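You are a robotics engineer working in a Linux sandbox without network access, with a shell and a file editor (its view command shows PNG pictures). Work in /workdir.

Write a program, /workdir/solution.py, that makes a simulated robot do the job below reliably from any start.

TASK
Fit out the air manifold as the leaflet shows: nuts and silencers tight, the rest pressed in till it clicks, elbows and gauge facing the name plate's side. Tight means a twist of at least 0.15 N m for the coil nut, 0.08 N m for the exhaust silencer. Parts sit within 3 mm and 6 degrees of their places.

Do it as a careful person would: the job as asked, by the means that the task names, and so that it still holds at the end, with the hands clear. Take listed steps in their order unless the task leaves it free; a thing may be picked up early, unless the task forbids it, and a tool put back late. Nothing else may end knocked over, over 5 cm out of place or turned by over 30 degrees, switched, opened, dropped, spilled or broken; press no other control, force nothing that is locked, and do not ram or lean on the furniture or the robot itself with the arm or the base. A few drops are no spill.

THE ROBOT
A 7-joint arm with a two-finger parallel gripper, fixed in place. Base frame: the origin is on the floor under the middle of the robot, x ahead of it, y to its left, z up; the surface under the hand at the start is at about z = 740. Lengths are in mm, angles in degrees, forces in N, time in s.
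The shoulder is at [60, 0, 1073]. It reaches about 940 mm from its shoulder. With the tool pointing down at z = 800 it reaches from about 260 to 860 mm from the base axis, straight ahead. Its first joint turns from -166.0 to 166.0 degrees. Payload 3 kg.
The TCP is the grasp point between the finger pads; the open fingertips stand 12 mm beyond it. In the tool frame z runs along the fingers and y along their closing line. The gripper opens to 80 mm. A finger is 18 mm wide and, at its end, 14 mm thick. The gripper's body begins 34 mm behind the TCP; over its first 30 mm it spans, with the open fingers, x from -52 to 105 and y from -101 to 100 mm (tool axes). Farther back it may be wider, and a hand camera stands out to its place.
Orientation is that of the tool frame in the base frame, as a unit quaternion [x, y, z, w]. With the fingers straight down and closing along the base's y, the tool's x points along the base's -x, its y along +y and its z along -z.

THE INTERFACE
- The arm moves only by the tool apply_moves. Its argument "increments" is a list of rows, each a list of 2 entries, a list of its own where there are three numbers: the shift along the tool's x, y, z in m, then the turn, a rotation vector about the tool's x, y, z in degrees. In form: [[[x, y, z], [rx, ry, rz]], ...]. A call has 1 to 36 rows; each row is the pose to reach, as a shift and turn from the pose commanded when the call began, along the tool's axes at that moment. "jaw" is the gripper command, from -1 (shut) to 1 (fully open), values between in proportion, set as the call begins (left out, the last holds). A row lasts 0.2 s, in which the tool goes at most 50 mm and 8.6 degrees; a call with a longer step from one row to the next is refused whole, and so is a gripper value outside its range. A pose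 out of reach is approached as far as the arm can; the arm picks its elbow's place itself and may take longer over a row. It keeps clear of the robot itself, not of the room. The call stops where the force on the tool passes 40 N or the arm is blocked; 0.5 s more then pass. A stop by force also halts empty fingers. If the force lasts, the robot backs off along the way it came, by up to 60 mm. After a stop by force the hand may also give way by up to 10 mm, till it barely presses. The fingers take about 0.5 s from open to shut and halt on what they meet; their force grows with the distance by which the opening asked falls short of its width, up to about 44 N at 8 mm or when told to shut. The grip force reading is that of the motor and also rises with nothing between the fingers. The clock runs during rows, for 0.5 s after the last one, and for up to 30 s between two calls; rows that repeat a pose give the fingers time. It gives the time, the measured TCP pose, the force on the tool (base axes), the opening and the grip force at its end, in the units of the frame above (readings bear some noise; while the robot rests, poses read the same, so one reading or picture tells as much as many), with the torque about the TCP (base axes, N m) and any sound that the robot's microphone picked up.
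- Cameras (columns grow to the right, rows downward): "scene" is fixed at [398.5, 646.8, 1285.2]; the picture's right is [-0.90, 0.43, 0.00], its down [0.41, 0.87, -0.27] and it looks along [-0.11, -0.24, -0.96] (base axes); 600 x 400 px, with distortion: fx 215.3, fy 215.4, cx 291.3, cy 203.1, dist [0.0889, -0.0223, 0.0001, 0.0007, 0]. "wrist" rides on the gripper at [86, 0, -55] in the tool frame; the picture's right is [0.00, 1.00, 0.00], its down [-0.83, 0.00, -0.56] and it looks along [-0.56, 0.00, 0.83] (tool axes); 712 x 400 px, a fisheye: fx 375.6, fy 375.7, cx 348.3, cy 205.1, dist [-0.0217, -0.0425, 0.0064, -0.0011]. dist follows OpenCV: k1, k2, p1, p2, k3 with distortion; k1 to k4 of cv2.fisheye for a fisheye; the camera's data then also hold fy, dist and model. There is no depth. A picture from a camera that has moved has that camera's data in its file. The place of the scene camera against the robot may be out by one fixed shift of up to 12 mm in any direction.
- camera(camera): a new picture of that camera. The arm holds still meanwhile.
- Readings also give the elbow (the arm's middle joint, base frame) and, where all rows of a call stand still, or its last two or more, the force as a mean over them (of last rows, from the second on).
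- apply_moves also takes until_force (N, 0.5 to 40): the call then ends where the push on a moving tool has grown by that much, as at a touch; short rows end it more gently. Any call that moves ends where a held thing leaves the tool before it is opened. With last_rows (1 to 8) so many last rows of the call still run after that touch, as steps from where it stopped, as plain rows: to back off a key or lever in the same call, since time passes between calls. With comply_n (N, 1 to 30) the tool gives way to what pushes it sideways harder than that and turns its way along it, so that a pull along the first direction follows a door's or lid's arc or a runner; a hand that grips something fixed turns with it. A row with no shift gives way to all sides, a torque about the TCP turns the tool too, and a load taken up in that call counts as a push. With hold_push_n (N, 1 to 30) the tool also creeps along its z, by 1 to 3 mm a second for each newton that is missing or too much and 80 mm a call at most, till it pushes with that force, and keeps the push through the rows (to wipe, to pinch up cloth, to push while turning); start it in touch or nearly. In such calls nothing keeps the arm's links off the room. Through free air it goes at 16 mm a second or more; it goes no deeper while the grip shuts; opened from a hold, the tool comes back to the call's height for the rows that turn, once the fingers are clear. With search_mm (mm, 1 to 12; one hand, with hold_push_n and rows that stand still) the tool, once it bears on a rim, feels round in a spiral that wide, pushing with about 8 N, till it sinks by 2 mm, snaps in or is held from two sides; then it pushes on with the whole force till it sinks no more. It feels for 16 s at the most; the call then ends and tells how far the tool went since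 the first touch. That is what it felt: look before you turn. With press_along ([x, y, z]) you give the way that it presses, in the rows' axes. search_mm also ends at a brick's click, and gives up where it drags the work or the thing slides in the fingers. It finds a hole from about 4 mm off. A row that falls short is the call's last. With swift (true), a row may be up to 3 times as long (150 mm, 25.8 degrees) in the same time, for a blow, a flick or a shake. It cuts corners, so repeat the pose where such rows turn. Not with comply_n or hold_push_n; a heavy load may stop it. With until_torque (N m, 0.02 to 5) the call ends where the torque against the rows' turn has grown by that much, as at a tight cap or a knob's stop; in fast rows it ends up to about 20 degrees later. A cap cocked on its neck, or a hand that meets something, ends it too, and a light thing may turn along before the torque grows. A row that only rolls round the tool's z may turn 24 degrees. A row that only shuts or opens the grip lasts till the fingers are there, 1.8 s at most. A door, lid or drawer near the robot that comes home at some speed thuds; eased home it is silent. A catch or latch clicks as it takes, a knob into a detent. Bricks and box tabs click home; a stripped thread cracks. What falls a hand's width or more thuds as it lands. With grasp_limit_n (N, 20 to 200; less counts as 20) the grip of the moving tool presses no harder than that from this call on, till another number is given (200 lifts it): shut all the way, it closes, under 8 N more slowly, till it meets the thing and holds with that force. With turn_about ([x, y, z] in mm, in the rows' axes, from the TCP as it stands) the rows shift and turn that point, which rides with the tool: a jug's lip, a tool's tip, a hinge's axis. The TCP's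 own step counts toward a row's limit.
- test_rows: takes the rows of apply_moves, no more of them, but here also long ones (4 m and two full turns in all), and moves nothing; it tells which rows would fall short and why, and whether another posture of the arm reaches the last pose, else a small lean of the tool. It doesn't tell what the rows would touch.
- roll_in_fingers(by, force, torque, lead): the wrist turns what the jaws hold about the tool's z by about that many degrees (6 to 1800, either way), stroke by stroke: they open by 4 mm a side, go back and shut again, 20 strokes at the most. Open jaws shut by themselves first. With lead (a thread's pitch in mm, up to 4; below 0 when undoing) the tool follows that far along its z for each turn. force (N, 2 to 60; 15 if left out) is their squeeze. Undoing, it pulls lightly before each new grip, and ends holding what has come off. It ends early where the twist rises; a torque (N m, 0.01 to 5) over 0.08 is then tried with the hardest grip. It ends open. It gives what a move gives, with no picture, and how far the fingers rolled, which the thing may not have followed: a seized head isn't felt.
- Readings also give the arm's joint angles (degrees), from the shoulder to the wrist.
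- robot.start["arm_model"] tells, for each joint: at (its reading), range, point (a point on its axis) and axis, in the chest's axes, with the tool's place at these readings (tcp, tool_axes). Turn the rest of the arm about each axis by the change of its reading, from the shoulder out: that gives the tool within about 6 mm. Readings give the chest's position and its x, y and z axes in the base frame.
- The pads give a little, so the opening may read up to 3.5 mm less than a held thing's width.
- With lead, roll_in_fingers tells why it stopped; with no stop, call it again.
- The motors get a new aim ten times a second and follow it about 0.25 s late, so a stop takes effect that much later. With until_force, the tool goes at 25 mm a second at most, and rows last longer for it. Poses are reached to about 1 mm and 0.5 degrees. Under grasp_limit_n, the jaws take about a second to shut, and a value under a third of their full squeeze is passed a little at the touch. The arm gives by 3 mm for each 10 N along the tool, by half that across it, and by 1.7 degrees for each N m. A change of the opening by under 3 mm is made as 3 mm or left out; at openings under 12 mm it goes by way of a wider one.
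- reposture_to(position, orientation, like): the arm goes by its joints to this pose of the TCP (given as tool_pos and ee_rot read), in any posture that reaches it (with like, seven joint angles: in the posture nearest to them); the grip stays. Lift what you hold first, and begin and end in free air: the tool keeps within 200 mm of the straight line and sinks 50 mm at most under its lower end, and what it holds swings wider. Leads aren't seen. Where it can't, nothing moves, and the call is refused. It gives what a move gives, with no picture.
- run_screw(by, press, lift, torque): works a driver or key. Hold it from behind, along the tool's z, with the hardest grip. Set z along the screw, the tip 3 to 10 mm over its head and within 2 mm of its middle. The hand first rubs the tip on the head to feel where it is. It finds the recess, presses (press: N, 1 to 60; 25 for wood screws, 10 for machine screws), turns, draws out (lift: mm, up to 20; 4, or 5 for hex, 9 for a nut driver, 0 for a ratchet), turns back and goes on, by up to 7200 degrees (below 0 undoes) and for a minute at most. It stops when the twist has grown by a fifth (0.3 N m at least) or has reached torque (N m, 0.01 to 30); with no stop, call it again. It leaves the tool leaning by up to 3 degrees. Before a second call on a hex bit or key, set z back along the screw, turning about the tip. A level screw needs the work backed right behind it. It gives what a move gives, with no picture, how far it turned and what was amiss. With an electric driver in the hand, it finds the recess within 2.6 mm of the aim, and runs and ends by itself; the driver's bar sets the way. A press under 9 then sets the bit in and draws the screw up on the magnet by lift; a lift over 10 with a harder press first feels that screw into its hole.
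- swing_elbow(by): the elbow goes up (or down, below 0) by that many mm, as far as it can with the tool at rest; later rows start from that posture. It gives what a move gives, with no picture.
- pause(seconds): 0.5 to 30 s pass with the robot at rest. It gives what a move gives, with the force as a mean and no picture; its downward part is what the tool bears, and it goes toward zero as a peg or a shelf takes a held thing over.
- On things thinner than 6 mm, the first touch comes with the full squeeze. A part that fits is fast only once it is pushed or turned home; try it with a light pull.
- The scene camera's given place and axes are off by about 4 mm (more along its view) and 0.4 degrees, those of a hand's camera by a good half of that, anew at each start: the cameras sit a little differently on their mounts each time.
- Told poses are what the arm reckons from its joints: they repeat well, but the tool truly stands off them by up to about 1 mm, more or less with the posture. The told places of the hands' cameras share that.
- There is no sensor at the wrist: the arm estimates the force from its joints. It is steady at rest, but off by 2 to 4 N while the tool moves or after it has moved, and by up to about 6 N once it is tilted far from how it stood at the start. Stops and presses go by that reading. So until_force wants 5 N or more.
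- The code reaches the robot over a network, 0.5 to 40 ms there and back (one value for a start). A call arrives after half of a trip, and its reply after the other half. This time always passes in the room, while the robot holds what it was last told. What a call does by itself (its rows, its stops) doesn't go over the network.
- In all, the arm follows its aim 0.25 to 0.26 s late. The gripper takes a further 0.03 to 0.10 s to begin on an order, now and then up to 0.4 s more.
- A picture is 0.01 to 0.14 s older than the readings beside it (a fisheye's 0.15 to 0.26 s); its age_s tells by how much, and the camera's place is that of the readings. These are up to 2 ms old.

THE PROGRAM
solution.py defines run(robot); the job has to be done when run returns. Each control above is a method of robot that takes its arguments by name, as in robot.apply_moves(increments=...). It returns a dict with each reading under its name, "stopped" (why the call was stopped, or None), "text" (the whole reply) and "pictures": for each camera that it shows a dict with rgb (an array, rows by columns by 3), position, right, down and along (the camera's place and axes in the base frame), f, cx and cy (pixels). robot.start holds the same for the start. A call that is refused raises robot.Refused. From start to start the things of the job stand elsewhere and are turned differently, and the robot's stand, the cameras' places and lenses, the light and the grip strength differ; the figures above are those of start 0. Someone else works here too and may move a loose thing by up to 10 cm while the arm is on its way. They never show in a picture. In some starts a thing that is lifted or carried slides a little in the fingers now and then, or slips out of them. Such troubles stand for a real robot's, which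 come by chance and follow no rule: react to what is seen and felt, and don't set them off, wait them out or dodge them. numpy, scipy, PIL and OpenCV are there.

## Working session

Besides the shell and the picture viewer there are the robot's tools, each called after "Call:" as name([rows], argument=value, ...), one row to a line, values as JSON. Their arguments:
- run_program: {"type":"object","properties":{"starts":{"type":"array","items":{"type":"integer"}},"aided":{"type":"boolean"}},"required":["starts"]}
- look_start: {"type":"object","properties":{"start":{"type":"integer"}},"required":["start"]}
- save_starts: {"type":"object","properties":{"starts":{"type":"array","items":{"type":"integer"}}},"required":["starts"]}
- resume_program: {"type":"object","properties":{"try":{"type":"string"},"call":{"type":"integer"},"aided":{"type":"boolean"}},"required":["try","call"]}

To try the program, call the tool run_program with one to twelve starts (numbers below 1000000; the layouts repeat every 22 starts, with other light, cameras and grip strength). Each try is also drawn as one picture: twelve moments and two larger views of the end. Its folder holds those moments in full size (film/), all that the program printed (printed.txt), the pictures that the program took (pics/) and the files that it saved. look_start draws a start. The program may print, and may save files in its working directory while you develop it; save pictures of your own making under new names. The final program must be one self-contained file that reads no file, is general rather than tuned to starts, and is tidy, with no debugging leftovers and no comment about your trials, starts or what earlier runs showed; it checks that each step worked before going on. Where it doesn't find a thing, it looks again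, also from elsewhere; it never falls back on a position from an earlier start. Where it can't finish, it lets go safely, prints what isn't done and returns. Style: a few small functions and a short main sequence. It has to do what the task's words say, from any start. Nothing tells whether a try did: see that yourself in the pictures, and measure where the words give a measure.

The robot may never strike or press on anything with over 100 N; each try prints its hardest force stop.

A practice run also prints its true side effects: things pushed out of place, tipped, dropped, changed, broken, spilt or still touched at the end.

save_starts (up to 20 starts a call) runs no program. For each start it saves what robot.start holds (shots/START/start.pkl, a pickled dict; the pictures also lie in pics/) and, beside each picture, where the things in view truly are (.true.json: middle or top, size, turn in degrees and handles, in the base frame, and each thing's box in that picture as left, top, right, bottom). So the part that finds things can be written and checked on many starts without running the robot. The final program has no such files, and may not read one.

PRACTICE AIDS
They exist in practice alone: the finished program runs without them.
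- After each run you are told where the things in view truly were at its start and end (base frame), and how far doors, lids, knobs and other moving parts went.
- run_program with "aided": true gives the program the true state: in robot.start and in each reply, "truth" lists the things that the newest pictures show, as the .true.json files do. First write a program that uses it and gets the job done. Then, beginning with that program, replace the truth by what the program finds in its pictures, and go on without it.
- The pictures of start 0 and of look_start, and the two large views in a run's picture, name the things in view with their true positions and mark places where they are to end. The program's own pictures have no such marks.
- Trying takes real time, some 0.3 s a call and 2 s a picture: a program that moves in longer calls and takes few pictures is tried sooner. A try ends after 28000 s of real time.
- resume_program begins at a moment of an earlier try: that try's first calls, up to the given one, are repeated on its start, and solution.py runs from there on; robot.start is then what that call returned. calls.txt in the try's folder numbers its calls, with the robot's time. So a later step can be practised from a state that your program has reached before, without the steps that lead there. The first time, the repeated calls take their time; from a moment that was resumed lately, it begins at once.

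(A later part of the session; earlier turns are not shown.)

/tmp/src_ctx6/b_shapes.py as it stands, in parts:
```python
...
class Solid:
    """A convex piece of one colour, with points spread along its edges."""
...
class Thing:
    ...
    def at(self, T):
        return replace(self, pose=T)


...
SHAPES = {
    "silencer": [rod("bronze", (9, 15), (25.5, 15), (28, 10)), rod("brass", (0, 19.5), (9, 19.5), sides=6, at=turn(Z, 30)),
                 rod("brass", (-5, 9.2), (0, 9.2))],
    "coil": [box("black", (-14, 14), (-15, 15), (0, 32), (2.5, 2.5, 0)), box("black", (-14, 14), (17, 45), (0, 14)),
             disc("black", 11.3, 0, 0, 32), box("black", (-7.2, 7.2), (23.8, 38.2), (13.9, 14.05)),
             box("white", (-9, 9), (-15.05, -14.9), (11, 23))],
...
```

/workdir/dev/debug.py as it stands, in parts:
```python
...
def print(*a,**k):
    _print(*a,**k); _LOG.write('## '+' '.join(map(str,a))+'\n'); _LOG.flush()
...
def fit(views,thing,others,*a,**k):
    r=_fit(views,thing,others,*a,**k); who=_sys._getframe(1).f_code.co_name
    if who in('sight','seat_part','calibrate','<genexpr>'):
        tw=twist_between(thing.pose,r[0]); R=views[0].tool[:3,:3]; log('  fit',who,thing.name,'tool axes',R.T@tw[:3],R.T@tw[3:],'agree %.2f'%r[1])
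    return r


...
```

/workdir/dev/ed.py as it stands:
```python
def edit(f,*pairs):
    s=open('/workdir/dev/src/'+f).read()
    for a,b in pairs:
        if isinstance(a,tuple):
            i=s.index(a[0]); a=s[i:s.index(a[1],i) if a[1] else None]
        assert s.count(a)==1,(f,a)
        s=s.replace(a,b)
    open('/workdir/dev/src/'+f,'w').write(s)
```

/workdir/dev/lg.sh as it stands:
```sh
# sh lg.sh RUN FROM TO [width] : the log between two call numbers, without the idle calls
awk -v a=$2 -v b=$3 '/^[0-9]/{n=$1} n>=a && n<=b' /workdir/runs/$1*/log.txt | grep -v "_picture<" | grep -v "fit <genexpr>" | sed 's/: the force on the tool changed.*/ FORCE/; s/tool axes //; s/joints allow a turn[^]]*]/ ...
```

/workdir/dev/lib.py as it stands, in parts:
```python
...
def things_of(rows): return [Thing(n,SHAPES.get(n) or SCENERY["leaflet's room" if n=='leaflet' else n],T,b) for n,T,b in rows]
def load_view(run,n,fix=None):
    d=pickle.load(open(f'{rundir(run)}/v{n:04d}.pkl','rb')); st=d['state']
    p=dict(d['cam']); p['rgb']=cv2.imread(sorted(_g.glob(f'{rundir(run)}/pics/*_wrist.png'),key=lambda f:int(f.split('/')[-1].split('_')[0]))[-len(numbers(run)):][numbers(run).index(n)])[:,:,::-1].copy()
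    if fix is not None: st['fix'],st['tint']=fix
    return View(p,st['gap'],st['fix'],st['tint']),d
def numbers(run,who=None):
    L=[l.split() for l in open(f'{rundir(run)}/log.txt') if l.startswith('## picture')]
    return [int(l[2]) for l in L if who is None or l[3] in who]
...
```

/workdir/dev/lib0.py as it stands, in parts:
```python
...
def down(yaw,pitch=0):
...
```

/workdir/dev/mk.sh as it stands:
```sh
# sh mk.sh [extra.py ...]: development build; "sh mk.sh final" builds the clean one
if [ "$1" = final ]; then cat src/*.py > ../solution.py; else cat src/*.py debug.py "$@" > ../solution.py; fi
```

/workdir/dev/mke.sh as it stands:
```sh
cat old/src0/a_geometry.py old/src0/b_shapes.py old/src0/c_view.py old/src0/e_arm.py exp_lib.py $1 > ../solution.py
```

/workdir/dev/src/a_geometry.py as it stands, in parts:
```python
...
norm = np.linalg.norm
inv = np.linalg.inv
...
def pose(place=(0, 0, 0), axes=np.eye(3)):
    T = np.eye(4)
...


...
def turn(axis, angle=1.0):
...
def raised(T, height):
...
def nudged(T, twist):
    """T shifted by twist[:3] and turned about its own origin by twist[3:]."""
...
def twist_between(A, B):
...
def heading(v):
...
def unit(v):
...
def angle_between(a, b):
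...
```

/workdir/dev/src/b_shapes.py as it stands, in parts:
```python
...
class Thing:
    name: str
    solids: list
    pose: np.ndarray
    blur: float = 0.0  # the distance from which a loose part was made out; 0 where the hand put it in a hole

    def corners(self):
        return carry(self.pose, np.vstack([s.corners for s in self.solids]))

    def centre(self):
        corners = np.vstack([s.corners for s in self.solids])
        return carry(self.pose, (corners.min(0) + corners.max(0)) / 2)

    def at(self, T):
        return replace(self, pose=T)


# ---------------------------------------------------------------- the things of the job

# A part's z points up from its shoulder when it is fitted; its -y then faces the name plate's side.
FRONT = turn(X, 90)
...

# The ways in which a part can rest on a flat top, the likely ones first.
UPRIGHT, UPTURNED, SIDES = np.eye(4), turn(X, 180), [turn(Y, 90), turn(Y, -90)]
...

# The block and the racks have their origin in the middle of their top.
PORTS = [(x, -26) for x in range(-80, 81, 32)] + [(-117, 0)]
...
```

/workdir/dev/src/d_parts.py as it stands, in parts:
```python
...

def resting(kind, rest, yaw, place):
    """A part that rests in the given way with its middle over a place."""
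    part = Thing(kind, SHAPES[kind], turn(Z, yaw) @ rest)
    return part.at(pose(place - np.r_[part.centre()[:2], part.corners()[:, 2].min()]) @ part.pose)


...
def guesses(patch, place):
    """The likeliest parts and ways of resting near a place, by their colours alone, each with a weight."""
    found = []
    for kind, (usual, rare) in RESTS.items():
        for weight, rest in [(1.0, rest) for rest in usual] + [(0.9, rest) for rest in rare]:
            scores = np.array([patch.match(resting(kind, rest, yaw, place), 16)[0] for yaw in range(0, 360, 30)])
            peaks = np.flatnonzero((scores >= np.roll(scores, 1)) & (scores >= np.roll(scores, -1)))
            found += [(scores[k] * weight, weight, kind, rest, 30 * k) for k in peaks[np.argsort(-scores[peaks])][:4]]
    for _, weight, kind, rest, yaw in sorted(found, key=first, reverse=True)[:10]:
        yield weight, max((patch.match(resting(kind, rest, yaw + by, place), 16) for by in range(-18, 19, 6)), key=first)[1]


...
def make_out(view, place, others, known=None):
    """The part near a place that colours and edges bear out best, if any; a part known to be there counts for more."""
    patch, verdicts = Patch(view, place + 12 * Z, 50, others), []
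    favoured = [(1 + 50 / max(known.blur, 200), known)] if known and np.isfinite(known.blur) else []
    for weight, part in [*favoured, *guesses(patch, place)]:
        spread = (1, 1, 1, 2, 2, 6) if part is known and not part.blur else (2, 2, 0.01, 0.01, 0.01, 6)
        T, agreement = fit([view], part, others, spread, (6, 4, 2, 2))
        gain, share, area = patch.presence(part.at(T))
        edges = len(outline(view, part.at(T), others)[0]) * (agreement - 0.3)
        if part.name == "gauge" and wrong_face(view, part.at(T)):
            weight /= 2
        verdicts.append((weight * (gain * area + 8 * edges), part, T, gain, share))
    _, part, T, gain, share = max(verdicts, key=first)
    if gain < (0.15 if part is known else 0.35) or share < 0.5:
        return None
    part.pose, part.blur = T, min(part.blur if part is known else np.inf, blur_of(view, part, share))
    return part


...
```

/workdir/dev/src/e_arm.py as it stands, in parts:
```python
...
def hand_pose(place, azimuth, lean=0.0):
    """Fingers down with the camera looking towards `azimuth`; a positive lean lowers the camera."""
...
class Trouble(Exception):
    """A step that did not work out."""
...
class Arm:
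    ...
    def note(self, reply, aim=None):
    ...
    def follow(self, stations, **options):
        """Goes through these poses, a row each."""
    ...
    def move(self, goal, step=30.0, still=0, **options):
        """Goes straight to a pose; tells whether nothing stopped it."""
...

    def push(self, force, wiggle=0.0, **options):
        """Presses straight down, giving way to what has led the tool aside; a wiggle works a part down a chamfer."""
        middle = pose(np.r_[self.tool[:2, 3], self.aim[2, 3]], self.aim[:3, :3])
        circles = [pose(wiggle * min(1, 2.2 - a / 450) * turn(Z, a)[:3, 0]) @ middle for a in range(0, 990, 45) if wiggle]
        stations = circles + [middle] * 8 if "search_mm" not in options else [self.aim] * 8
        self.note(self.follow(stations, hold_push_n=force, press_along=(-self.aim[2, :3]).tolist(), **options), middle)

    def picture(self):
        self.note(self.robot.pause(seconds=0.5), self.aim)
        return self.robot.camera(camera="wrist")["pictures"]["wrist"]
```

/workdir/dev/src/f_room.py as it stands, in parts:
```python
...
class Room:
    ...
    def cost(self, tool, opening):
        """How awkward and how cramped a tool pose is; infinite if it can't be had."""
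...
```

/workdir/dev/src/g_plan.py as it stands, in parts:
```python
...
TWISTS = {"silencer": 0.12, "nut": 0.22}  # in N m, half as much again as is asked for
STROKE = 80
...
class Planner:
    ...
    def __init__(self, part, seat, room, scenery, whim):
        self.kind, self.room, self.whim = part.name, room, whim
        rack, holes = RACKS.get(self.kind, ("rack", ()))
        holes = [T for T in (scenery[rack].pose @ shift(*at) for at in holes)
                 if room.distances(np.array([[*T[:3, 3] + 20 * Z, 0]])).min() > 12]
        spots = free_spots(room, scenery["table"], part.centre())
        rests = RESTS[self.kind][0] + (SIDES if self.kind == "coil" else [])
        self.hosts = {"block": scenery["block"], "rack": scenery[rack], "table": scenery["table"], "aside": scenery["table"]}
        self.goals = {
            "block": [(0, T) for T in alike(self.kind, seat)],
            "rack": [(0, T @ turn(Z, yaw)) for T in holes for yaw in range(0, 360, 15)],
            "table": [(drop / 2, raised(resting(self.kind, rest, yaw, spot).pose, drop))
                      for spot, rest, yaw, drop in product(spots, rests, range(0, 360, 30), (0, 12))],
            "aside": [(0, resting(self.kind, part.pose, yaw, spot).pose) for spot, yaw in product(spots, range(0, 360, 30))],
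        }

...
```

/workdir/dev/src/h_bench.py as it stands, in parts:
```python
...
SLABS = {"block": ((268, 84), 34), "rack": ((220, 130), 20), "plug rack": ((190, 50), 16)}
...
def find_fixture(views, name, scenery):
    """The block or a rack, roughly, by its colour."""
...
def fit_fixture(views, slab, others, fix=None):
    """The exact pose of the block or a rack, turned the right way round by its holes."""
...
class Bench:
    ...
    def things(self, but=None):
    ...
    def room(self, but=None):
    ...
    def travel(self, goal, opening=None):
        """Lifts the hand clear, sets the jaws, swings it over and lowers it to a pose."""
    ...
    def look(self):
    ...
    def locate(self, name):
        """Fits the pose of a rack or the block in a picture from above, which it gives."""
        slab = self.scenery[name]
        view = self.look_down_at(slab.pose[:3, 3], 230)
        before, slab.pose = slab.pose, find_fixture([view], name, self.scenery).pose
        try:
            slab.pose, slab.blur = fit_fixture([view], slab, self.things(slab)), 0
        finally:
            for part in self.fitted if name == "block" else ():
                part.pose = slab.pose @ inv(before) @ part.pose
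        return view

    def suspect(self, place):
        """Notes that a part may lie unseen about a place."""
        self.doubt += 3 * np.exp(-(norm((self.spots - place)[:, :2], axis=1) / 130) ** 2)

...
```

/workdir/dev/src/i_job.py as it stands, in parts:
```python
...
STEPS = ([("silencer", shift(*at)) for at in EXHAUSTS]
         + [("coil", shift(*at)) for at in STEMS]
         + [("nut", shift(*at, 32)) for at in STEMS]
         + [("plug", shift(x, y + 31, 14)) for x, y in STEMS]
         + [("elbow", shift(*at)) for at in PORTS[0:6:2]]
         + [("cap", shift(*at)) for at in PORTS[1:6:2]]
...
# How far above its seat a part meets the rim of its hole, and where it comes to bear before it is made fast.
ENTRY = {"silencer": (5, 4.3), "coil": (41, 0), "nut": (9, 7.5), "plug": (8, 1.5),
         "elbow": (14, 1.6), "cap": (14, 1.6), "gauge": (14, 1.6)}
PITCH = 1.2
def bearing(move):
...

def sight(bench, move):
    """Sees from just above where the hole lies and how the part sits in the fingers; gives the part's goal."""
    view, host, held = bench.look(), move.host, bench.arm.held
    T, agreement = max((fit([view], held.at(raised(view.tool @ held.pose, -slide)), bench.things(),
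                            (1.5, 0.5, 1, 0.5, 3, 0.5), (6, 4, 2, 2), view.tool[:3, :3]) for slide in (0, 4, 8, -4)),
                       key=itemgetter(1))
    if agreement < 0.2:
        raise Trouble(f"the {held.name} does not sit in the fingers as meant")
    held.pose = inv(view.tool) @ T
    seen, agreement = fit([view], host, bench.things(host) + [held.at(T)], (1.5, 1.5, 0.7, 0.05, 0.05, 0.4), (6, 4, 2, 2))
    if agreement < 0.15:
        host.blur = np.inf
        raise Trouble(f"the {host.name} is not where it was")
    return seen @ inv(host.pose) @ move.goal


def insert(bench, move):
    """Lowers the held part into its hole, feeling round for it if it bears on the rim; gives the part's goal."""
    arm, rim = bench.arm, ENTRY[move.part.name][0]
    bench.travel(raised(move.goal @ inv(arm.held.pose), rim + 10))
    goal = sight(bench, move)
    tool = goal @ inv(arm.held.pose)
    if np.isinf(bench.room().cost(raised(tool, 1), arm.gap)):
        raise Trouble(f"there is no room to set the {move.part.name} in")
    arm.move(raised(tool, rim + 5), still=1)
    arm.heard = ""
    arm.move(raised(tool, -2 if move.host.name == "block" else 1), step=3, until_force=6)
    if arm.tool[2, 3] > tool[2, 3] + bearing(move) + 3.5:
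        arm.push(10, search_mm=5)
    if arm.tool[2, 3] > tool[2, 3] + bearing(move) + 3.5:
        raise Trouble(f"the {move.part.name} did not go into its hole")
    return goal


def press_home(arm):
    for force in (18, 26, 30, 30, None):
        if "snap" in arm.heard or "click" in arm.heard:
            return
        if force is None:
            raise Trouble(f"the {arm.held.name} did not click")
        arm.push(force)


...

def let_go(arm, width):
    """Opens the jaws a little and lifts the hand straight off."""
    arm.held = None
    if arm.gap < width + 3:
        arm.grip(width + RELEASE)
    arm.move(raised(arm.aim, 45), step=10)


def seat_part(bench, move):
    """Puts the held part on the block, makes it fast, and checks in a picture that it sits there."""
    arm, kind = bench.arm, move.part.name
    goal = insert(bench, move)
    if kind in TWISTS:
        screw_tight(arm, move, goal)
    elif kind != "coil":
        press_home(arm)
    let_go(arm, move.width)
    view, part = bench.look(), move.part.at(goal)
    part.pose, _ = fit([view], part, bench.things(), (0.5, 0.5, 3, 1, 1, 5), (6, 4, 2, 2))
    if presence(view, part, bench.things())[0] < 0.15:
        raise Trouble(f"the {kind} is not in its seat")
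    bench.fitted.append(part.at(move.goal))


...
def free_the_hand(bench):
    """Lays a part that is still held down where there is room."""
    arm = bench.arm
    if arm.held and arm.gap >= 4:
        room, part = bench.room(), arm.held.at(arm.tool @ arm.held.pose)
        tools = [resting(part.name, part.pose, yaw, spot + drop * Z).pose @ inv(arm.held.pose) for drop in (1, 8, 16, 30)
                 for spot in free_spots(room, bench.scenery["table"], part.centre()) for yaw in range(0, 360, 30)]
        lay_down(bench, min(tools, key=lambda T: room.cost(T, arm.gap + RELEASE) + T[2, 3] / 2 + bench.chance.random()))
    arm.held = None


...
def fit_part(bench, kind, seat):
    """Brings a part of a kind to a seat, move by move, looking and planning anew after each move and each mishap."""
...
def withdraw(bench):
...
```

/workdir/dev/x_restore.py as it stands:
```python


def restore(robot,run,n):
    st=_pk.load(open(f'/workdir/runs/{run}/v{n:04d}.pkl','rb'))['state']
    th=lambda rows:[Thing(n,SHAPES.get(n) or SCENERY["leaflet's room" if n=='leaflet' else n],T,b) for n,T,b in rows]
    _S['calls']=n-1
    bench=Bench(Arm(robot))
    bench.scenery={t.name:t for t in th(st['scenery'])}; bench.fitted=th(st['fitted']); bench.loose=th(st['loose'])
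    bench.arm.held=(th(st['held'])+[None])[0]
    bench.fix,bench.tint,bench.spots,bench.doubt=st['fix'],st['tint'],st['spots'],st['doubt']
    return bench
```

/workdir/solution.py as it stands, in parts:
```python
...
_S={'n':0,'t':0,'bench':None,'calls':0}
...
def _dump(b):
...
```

```bash
cd /workdir/dev; python3 - <<'E'
from ed import edit
edit('b_shapes.py',
(("# The ways in which a part can rest","# The block and the racks have"),'''# The ways in which a part can rest on a flat top, the usual and the rare ones, by which of its sides is then down.
SIDES = [(1, 0, 0), (-1, 0, 0)]
RESTS = {
    "silencer": ([(1, 0, 0.06)], [-Z, Z]),
    "coil": ([-Z], SIDES + [-Y, Z, (0, 5, 8.5)]),
    "nut": ([-Z], [X]),
    "plug": (SIDES, [-Y, Y, -Z, Z, (0, 8, -7), (0, 7, 8), (8, 7, 0), (-8, 7, 0), (3, 7, 3), (-3, 7, 3), (3, 7, -3), (-3, 7, -3)]),
    "elbow": (SIDES, [-Z, Z, Y]),
    "cap": ([X], [-Z, Z]),
    "gauge": ([-Y, Y], [(5, 0, -2), (-5, 0, -2)]),
}

'''),
("    blur: float = 0.0  # the distance from which a loose part was made out; 0 where the hand put it in a hole\n",
 "    blur: float = 0.0  # the distance from which a loose part was made out; 0 where the hand put it in a hole\n    doubts: int = 0  # how often it has been made out differently\n"),
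('''        return replace(self, pose=T)
''','''        return replace(self, pose=T)

    def joined(self, parts):
        return replace(self, solids=self.solids + [Solid(s.colour, s.corners, inv(self.pose) @ part.pose)
                                                   for part in parts for s in part.solids])
'''))
edit('d_parts.py',
(("def resting(","    return part.at(pose(place"),'''def resting(kind, down, yaw, place):
    """A part that rests with a side down and its middle over a place."""
    axis = np.cross(down, -Z)
    part = Thing(kind, SHAPES[kind], turn(Z, yaw) @ turn(unit(axis) if axis.any() else X, angle_between(np.array(down), -Z)))
'''),
("reverse=True)[:10]:","reverse=True)[:14]:"),
("[(1 + 50 / max(known.blur, 200), known)]","[(1 + 50 / max(known.blur, 200) + known.doubts ** 2 / 8, known)]"),
("    part.pose, part.blur = T,","    part.doubts = known.doubts + (part is not known) * (known.blur < 260) if known else 0\n    part.pose, part.blur = T,"))
edit('g_plan.py',
('resting(self.kind, part.pose, yaw, spot)','resting(self.kind, -part.pose[2, :3], yaw, spot)'))
edit('h_bench.py',
(("        before, slab.pose = slab.pose, find_fixture","    def suspect("),'''        self.shift_fixture(slab, find_fixture([view], name, self.scenery).pose)
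        self.shift_fixture(slab, fit_fixture([view], slab, self.things(slab)))
        slab.blur = 0
        return view

    def shift_fixture(self, slab, T):
        for part in self.fitted if slab.name == "block" else ():
            part.pose = T @ inv(slab.pose) @ part.pose
        slab.pose = T

'''))
edit('e_arm.py',
(("    def push(self","    def picture("),'''    def push(self, force, wiggle=False, **options):
        """Presses straight down, giving way to what has led the tool aside; a wiggle works a part past an edge."""
        middle = pose(np.r_[self.tool[:2, 3], self.aim[2, 3]], self.aim[:3, :3])
        circles = [nudged(middle, min(1.4, 3 - a / 5.5) * np.r_[np.cos(a), np.sin(a), 0, np.cos(a), np.sin(a), np.sin(0.7 * a)])
                   for a in np.arange(0, 16.5, 0.75) if wiggle]
        stations = [self.aim] * 8 if "search_mm" in options else circles + [middle] * 8
        self.note(self.follow(stations, hold_push_n=force, press_along=(-self.aim[2, :3]).tolist(), **options), middle)

'''))
edit('i_job.py',
('"plug": (8, 1.5)','"plug": (8, 6)'),
(("def sight(","def let_go("),'''# How a part may have shifted in the fingers: how far it slid, how freely it turned, and how unlikely that is.
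SHIFTS = ((0, 0.3, 0), (0, 3, 0.08), (4, 3, 0.22), (-4, 3, 0.22), (8, 3, 0.32))


def sight(bench, move):
    """Sees from just above how the part sits in the fingers and where its hole lies."""
    view, host, held, fits = bench.look(), move.host, bench.arm.held, []
    for slide, tilt, odds in SHIFTS:
        T, agreement = fit([view], held.at(raised(view.tool @ held.pose, -slide)), bench.things(),
                           (1.5, 0.5, 1, 0.5, tilt, 0.5), (6, 4, 2, 2), view.tool[:3, :3])
        fits.append((agreement - odds, agreement, T))
    _, agreement, T = max(fits, key=first)
    if agreement < 0.2:
        raise Trouble(f"the {held.name} does not sit in the fingers as meant")
    held.pose = inv(view.tool) @ T
    riders = bench.fitted if host.name == "block" else []
    others = [thing for thing in bench.things(host) if thing not in riders] + [held.at(T)]
    seen, agreement = fit([view], host.joined(riders), others, (1.5, 1.5, 0.7, 0.05, 0.05, 0.4), (6, 4, 2, 2))
    if agreement < 0.2:
        host.blur = np.inf
        raise Trouble(f"the {host.name} is not where it was")
    move.goal = seen @ inv(host.pose) @ move.goal
    bench.shift_fixture(host, seen)


def height(arm, move):
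    """How far the held part is above its goal."""
    return (arm.tool @ arm.held.pose - move.goal)[2, 3]


def insert(bench, move):
    """Lowers the held part into its hole, feeling round for it if it bears on the rim."""
    arm, rim = bench.arm, ENTRY[move.part.name][0]
    bench.travel(raised(move.goal @ inv(arm.held.pose), rim + 10))
    sight(bench, move)
    tool = move.goal @ inv(arm.held.pose)
    if np.isinf(bench.room().cost(raised(tool, 2), arm.gap)):
        raise Trouble(f"there is no room to set the {move.part.name} in")
    arm.move(raised(tool, rim + 5), still=1)
    arm.heard = ""
    arm.move(raised(tool, -2 if move.host.name == "block" else 0), step=3, until_force=6)
    for way in ({"search_mm": 5}, {"wiggle": True}, None):
        if height(arm, move) < bearing(move) + 3.5:
            return
        if way is None:
            raise Trouble(f"the {move.part.name} did not go into its hole")
        arm.push(10, **way)


def press_home(arm, move):
    for force in (18, 26, 30, 30, 30):
        if height(arm, move) > 3.5:
            arm.push(13, wiggle=True)
        arm.push(force)
        if "snap" in arm.heard or "click" in arm.heard:
            return
    raise Trouble(f"the {move.part.name} did not click")


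def screw_tight(arm, move):
    """Turns stroke by stroke till the twist is reached, with the hand following the part down its thread."""
    kind, seated = move.part.name, move.goal @ inv(arm.held.pose)
    seated = hand_pose(np.r_[move.goal[:2, 3], seated[2, 3]], heading(-seated[:3, 0]))
    arm.held = None
    for stroke in range(1, 60):
        reply = arm.note(arm.robot.roll_in_fingers(by=STROKE, force=45, lead=PITCH, torque=TWISTS[kind]))
        if "rose to the torque" in reply["text"]:
            return
        if arm.gap < move.width:
            break
        arm.move(raised(seated, max(bearing(move) - stroke * STROKE / 360 * PITCH, 0)))
    raise Trouble(f"the {kind} did not take its thread")


'''),
("    goal = insert(bench, move)\n    if kind in TWISTS:\n        screw_tight(arm, move, goal)","    insert(bench, move)\n    if kind in TWISTS:\n        screw_tight(arm, move)"),
("press_home(arm)\n","press_home(arm, move)\n"),
("move.part.at(goal)\n","move.part.at(move.goal)\n"),
("    goal = insert(bench, move)\n    bench.loose.append(replace(move.part, pose=goal, blur=0))","    insert(bench, move)\n    bench.loose.append(replace(move.part, pose=move.goal, blur=0, doubts=0))"),
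("resting(part.name, part.pose, yaw","resting(part.name, -part.pose[2, :3], yaw"))
E
grep -n "UPRIGHT\|UPTURNED\|SIDES\|resting(" src/*.py t_plan.py t_mo.py | cut -c1-170
cat > /tmp/s.py <<'E'
import sys; sys.path.insert(0,'/workdir/dev')
from lib import *
for run in ('017_start66','017_start72','017_start80'):
    for n in numbers(run,('sight',))[:15]:
        v,d=load_view(run,n); st=d['state']; sc=things_of(st['scenery']); F=things_of(st['fitted']); held=things_of(st['held'])[0]; th=sc+F+things_of(st['loose']); fits=[]
        for slide,tilt,odds in SHIFTS:
            T,a=fit([v],held.at(raised(v.tool@held.pose,-slide)),th,(1.5,.5,1,.5,tilt,.5),(6,4,2,2),v.tool[:3,:3]); fits.append((a-odds,a,T,slide,tilt))
        _,a,T,slide,tilt=max(fits,key=first); tw=twist_between(v.tool@held.pose,T); R=v.tool[:3,:3]
        host=min((s for s in sc if s.name in SLABS),key=lambda s:norm(s.pose[:3,3]-v.tool[:3,3])); riders=F if host.name=='block' else []
        o=[t for t in th if t is not host and t not in riders]+[held.at(T)]
        S,a2=fit([v],host.joined(riders),o,(1.5,1.5,.7,.05,.05,.4),(6,4,2,2)); t2=twist_between(host.pose,S)
        print(run[-2:],n,held.name,(slide,tilt),R.T@tw[:3],R.T@tw[3:],round(a,2),[round(float(f[1]),2) for f in fits[:2]],host.name,S[:3,:3].T@t2[:3],round(t2[5],2),round(a2,2))
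E
python3 /tmp/s.py
```

```text
src/b_shapes.py:97:SIDES = [(1, 0, 0), (-1, 0, 0)]
src/b_shapes.py:100:    "coil": ([-Z], SIDES + [-Y, Z, (0, 5, 8.5)]),
src/b_shapes.py:102:    "plug": (SIDES, [-Y, Y, -Z, Z, (0, 8, -7), (0, 7, 8), (8, 7, 0), (-8, 7, 0), (3, 7, 3), (-3, 7, 3), (3, 7, -3), (-3, 7, -3)]),
src/b_shapes.py:103:    "elbow": (SIDES, [-Z, Z, Y]),
src/d_parts.py:3:def resting(kind, down, yaw, place):
src/d_parts.py:34:            scores = np.array([patch.match(resting(kind, rest, yaw, place), 16)[0] for yaw in range(0, 360, 30)])
src/d_parts.py:38:        yield weight, max((patch.match(resting(kind, rest, yaw + by, place), 16) for by in range(-18, 19, 6)), key=first)[1]
src/g_plan.py:93:        rests = RESTS[self.kind][0] + (SIDES if self.kind == "coil" else [])
src/g_plan.py:98:            "table": [(drop / 2, raised(resting(self.kind, rest, yaw, spot).pose, drop))
src/g_plan.py:100:            "aside": [(0, resting(self.kind, -part.pose[2, :3], yaw, spot).pose) for spot, yaw in product(spots, range(0, 360, 30))],
src/i_job.py:212:        tools = [resting(part.name, -part.pose[2, :3], yaw, spot + drop * Z).pose @ inv(arm.held.pose) for drop in (1, 8, 16, 30)
66 99 silencer (0, 3) [ 1.4 -0.   0.2] [ 0.1  4.2 -0. ] 0.56 [0.47, 0.56] rack [-0.4 -0.3  0. ] 0.02 0.66
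66 120 silencer (0, 0.3) [ 0.6 -0.6 -1. ] [-0.2  0.1 -0.1] 0.35 [0.35, 0.37] block [ 0.3 -0.3 -0.3] -0.01 0.51
66 215 silencer (0, 0.3) [ 0.3 -0.3 -0.5] [-0.1 -0.1  0.3] 0.46 [0.46, 0.49] rack [ 0.2 -0.1 -0.5] 0.09 0.65
66 240 silencer (0, 0.3) [-0.1  0.2  0.1] [-0.1  0.1  0.1] 0.62 [0.62, 0.68] block [-0.1 -0.5 -0.3] -0.03 0.37
66 294 coil (0, 0.3) [ 0.1  0.7 -0.2] [-0.4 -0.5  0.2] 0.52 [0.52, 0.54] block [ 0.2 -0.3 -0.2] -0.19 0.51
66 314 coil (0, 0.3) [ 0.4 -0.  -0.3] [ 0.2 -0.6 -0. ] 0.52 [0.52, 0.54] block [ 0.3 -0.4 -0.1] -0.21 0.47
66 333 coil (0, 0.3) [ 0.6 -0.1 -0.2] [-0.1 -0.7  0. ] 0.51 [0.51, 0.54] block [ 0.1 -0.2  0.1] -0.21 0.5
66 353 nut (0, 0.3) [-1.1  0.1  0.1] [-0.2 -0.1  0. ] 0.78 [0.78, 0.79] block [ 0.1 -0.5  0.1] -0.26 0.47
66 425 nut (0, 0.3) [-0.1  0.2 -0.1] [ 0.1 -0.1  0. ] 0.78 [0.78, 0.77] block [ 0.4 -0.7 -0.2] -0.23 0.62
66 504 nut (0, 0.3) [-0.4  0.3  0.3] [-0.  -0.2 -0. ] 0.78 [0.78, 0.78] block [ 0.3 -1.2 -0.3] -0.08 0.47
66 582 plug (0, 0.3) [ 0.4 -0.6 -0.5] [ 0.1  0.  -0.4] 0.86 [0.86, 0.86] plug rack [-0.1  0.6  0. ] -0.02 0.81
66 612 plug (0, 0.3) [ 1.3  0.6 -1.6] [-0.1  0.1  0.4] 0.42 [0.42, 0.45] plug rack [-0.6  0.7 -0.1] 0.02 0.75
66 634 plug (0, 0.3) [ 0.2 -0.8 -0.1] [-0.   0.  -0.5] 0.78 [0.78, 0.78] plug rack [-0.7  0.9 -0.1] -0.05 0.79
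66 652 plug (0, 0.3) [ 0.1 -0.1  0.3] [ 0.5 -0.1 -0.1] 0.64 [0.64, 0.7] block [ 0.7 -1.7 -0.1] -0.13 0.56
66 678 plug (0, 0.3) [ 1.6 -0.1 -1.5] [-0.3  0.2  0.1] 0.58 [0.58, 0.61] block [ 0.5 -1.8  0.1] -0.16 0.47
72 118 silencer (4, 3) [-2.6  0.   3.3] [-0.   8.6 -0.1] 0.68 [0.38, 0.53] rack [-0.   0.  -0.2] -0.06 0.7
72 142 silencer (0, 0.3) [ 0.7 -0.1 -0.6] [ 0.  -0.1 -0. ] 0.51 [0.51, 0.55] rack [-0.2 -0.6 -0.2] 0.01 0.79
72 158 silencer (0, 0.3) [ 0.6 -0.2  0.1] [-0.1 -0.   0.2] 0.42 [0.42, 0.41] block [-0.1  0.1  0.1] -0.05 0.52
72 229 silencer (0, 0.3) [0.2 0.1 0.1] [-0.  -0.1  0.1] 0.56 [0.56, 0.6] rack [-0.3 -0.8 -0.2] 0.05 0.76
72 246 silencer (0, 0.3) [0.5 0.4 0.1] [-0.1 -0.   0.1] 0.4 [0.4, 0.41] block [ 0.1 -0.4  0.3] -0.22 0.55
72 298 coil (0, 0.3) [-0.4 -0.4  0.3] [ 0.1 -0.5  0. ] 0.51 [0.51, 0.52] block [ 0.1 -0.6  0. ] -0.28 0.49
72 318 coil (0, 0.3) [-0.2 -0.1  0.3] [ 0.  -0.2  0.1] 0.57 [0.57, 0.57] block [ 0.1 -0.5  0.2] -0.22 0.66
72 341 coil (0, 0.3) [0.1 0.3 0.1] [-0.1 -0.6  0. ] 0.48 [0.48, 0.49] block [ 0.2 -0.5  0.2] -0.25 0.5
72 361 nut (0, 0.3) [-0.4  0.   0.3] [ 0.1 -0.3 -0. ] 0.72 [0.72, 0.77] block [ 0.  -1.  -0.3] -0.19 0.44
72 435 nut (0, 0.3) [-0.4  0.1  0.4] [ 0.1 -0.2  0. ] 0.74 [0.74, 0.77] block [ 0.4 -1.2 -0.2] -0.29 0.56
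72 526 nut (0, 0.3) [-0.2 -0.5  0.6] [-0.1  0.1  0. ] 0.7 [0.7, 0.69] block [ 0.5 -1.3  0.2] -0.13 0.48
72 606 plug (0, 0.3) [-0.1 -0.2  0.2] [-0.1 -0.  -0.2] 0.86 [0.86, 0.86] plug rack [-0.1  0.1  0. ] 0.05 0.75
72 623 plug (0, 0.3) [-0.5 -0.2  0.4] [ 0. -0.  0.] 0.75 [0.75, 0.76] block [ 0.  -1.4 -0.1] -0.18 0.53
72 648 plug (0, 0.3) [ 0.4 -0.6 -0.3] [-0.1 -0.  -0.4] 0.85 [0.85, 0.85] plug rack [-0.6  0.1  0. ] 0.04 0.86
72 666 plug (0, 0.3) [-0.1  0.   0.3] [-0.  0. -0.] 0.72 [0.72, 0.71] block [ 0.1 -1.4  0.1] -0.13 0.54
80 80 silencer (0, 3) [0.1 0.2 0.9] [-0.   1.4  0. ] 0.63 [0.5, 0.63] rack [-0.  -0.8 -0.7] 0.06 0.78
80 98 silencer (0, 0.3) [ 0.4  0.1 -0.6] [-0.  -0.1 -0.2] 0.51 [0.51, 0.52] block [ 0.1 -0.2  0.3] 0.03 0.6
80 153 silencer (0, 0.3) [ 1.1 -0.  -0.7] [-0.1 -0.1 -0.3] 0.57 [0.57, 0.55] rack [-0.2 -0.8 -0.5] 0.05 0.76
80 177 silencer (0, 0.3) [-0.4  0.4  0.4] [-0.1  0.   0.3] 0.48 [0.48, 0.49] rack [-0.8 -1.3 -0.9] 0.03 0.53
80 194 silencer (0, 0.3) [ 0.8 -0.2 -0.2] [-0. -0. -0.] 0.48 [0.48, 0.48] block [-0.4  0.3 -0.2] 0.11 0.51
80 250 coil (0, 0.3) [0.2 0.6 0.3] [-0.2 -0.1  0. ] 0.59 [0.59, 0.6] block [-0.2  0.1 -0.3] -0.06 0.65
80 273 coil (0, 0.3) [-0.5  0.3  0.5] [-0.1 -0.2  0. ] 0.62 [0.62, 0.62] block [-0.2  0.  -0. ] -0.08 0.53
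80 298 coil (0, 0.3) [ 1.   0.4 -0.2] [-0.4  0.4  0.3] 0.44 [0.44, 0.46] block [-0.3  0.1 -0. ] 0.02 0.48
80 321 nut (0, 0.3) [-0.8 -0.2  0.7] [-0.1 -0.2  0. ] 0.77 [0.77, 0.77] block [-0.4  0.  -0.1] -0.03 0.47
80 396 nut (0, 0.3) [-0.6 -0.3  0.5] [ 0.  -0.1  0. ] 0.74 [0.74, 0.74] block [-0.1 -0.4  0.2] -0.06 0.59
80 469 nut (0, 0.3) [-0.7 -0.1  0.8] [-0.2 -0.1 -0. ] 0.76 [0.76, 0.76] block [-0.1 -0.7 -0.4] -0.01 0.43
80 543 plug (0, 0.3) [ 0.4 -0.6  0.1] [-0.1  0.1 -0.4] 0.83 [0.83, 0.83] plug rack [0.4 0.4 0. ] 0.09 0.78
80 560 plug (0, 0.3) [-0.1 -0.3 -0.1] [-0.1 -0.3  0.2] 0.65 [0.65, 0.71] block [-0.  -0.4  0.1] 0.04 0.54
```

```bash
cd /workdir/dev; python3 - <<'E'
from ed import edit
edit('i_job.py',
("    for slide, tilt, odds in SHIFTS:\n","    end_on = unit(view.eye - view.tool[:3, 3])[2] > 0.9\n    for slide, tilt, odds in SHIFTS[:1] if end_on else SHIFTS:\n"))
E
cat > res.sh <<'E'
# sh res.sh RUN PICTURE : a build that carries on from that picture (resume at call PICTURE-1)
cat > /tmp/x_go.py <<F


def run(robot):
    bench=restore(robot,'$1',$2)
    try:
        for kind, seat in STEPS[len(bench.fitted):${3:-99}]:
            fit_part(bench, kind, seat)
        print("The manifold is fitted out.")
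    except (Trouble, robot.Refused) as trouble:
        print(f"Stopped: {trouble}.")
    finally:
        _pk.dump(_dump(bench),open('final.pkl','wb')); print('end t',_S['t'],'cpu',round(_time.process_time()),'calls',_S['calls'])
    withdraw(bench)
F
sh mk.sh x_restore.py /tmp/x_go.py
E
sed -i "s/_S\['calls'\]=n-1/_S['calls']=n-1/" x_restore.py; sh res.sh 017_start72 658; python3 -c "exec(open('../solution.py').read().replace(\"open('log.txt','w')\",\"open('/tmp/l','w')\"))"
```

```text
(no output)
```

Call:
resume_program(try="017_start72", call=657)

```text
start 72: the program ran to its end; ended at 2693 s after 468 calls; force stops 0; side effects: none; picture: runs/021_start72/film.png
truly, at the start (base frame, mm): manifold block middle [473.0, 433.0, 777.0], turned -38.0 degrees; solenoid coil middle [385.0, 126.0, 756.0], turned 6.0 degrees; solenoid coil middle [689.0, 309.0, 756.0], turned -112.0 degrees; solenoid coil middle [665.0, 17.0, 756.0], turned 79.0 degrees; coil nut middle [529.0, 90.0, 746.0], turned 177.0 degrees; coil plug middle [494.0, -2.0, 753.0], turned -58.0 degrees; elbow fitting middle [207.0, 470.0, 747.0], turned -99.0 degrees; blanking cap middle [69.0, 504.0, 747.0], turned -22.0 degrees; coil nut middle [822.0, 316.0, 746.0], turned 67.0 degrees; coil plug middle [386.0, 301.0, 753.0], turned 13.0 degrees; elbow fitting middle [220.0, 806.0, 747.0], turned 97.0 degrees; blanking cap middle [283.0, 440.0, 747.0], turned -143.0 degrees; coil nut middle [463.0, 291.0, 746.0], turned -102.0 degrees; coil plug middle [675.0, 103.0, 753.0], turned -49.0 degrees; elbow fitting middle [403.0, 350.0, 747.0], turned -132.0 degrees; blanking cap middle [229.0, 251.0, 747.0], turned 21.0 degrees
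truly, at the end (base frame, mm): manifold block middle [472.0, 431.0, 777.0], turned -38.0 degrees; solenoid coil middle [540.0, 415.0, 790.0], turned -38.0 degrees; solenoid coil middle [440.0, 493.0, 790.0], turned -39.0 degrees; solenoid coil middle [490.0, 454.0, 790.0], turned -38.0 degrees; coil nut middle [481.0, 442.0, 812.0], turned -60.0 degrees; coil plug middle [502.0, 469.0, 798.0], turned -38.0 degrees; elbow fitting middle [438.0, 414.0, 779.0], turned -38.0 degrees; blanking cap middle [469.0, 401.0, 775.0], turned 140.0 degrees; coil nut middle [531.0, 403.0, 812.0], turned 173.0 degrees; coil plug middle [452.0, 509.0, 797.0], turned -38.0 degrees; elbow fitting middle [489.0, 375.0, 779.0], turned -38.0 degrees; blanking cap middle [519.0, 361.0, 775.0], turned 160.0 degrees; coil nut middle [430.0, 482.0, 812.0], turned 34.0 degrees; coil plug middle [552.0, 430.0, 798.0], turned -38.0 degrees; elbow fitting middle [388.0, 454.0, 779.0], turned -38.0 degrees; blanking cap middle [418.0, 440.0, 775.0], turned 139.0 degrees
The manifold is fitted out.
end t 2691.6 cpu 167 calls 1120
```

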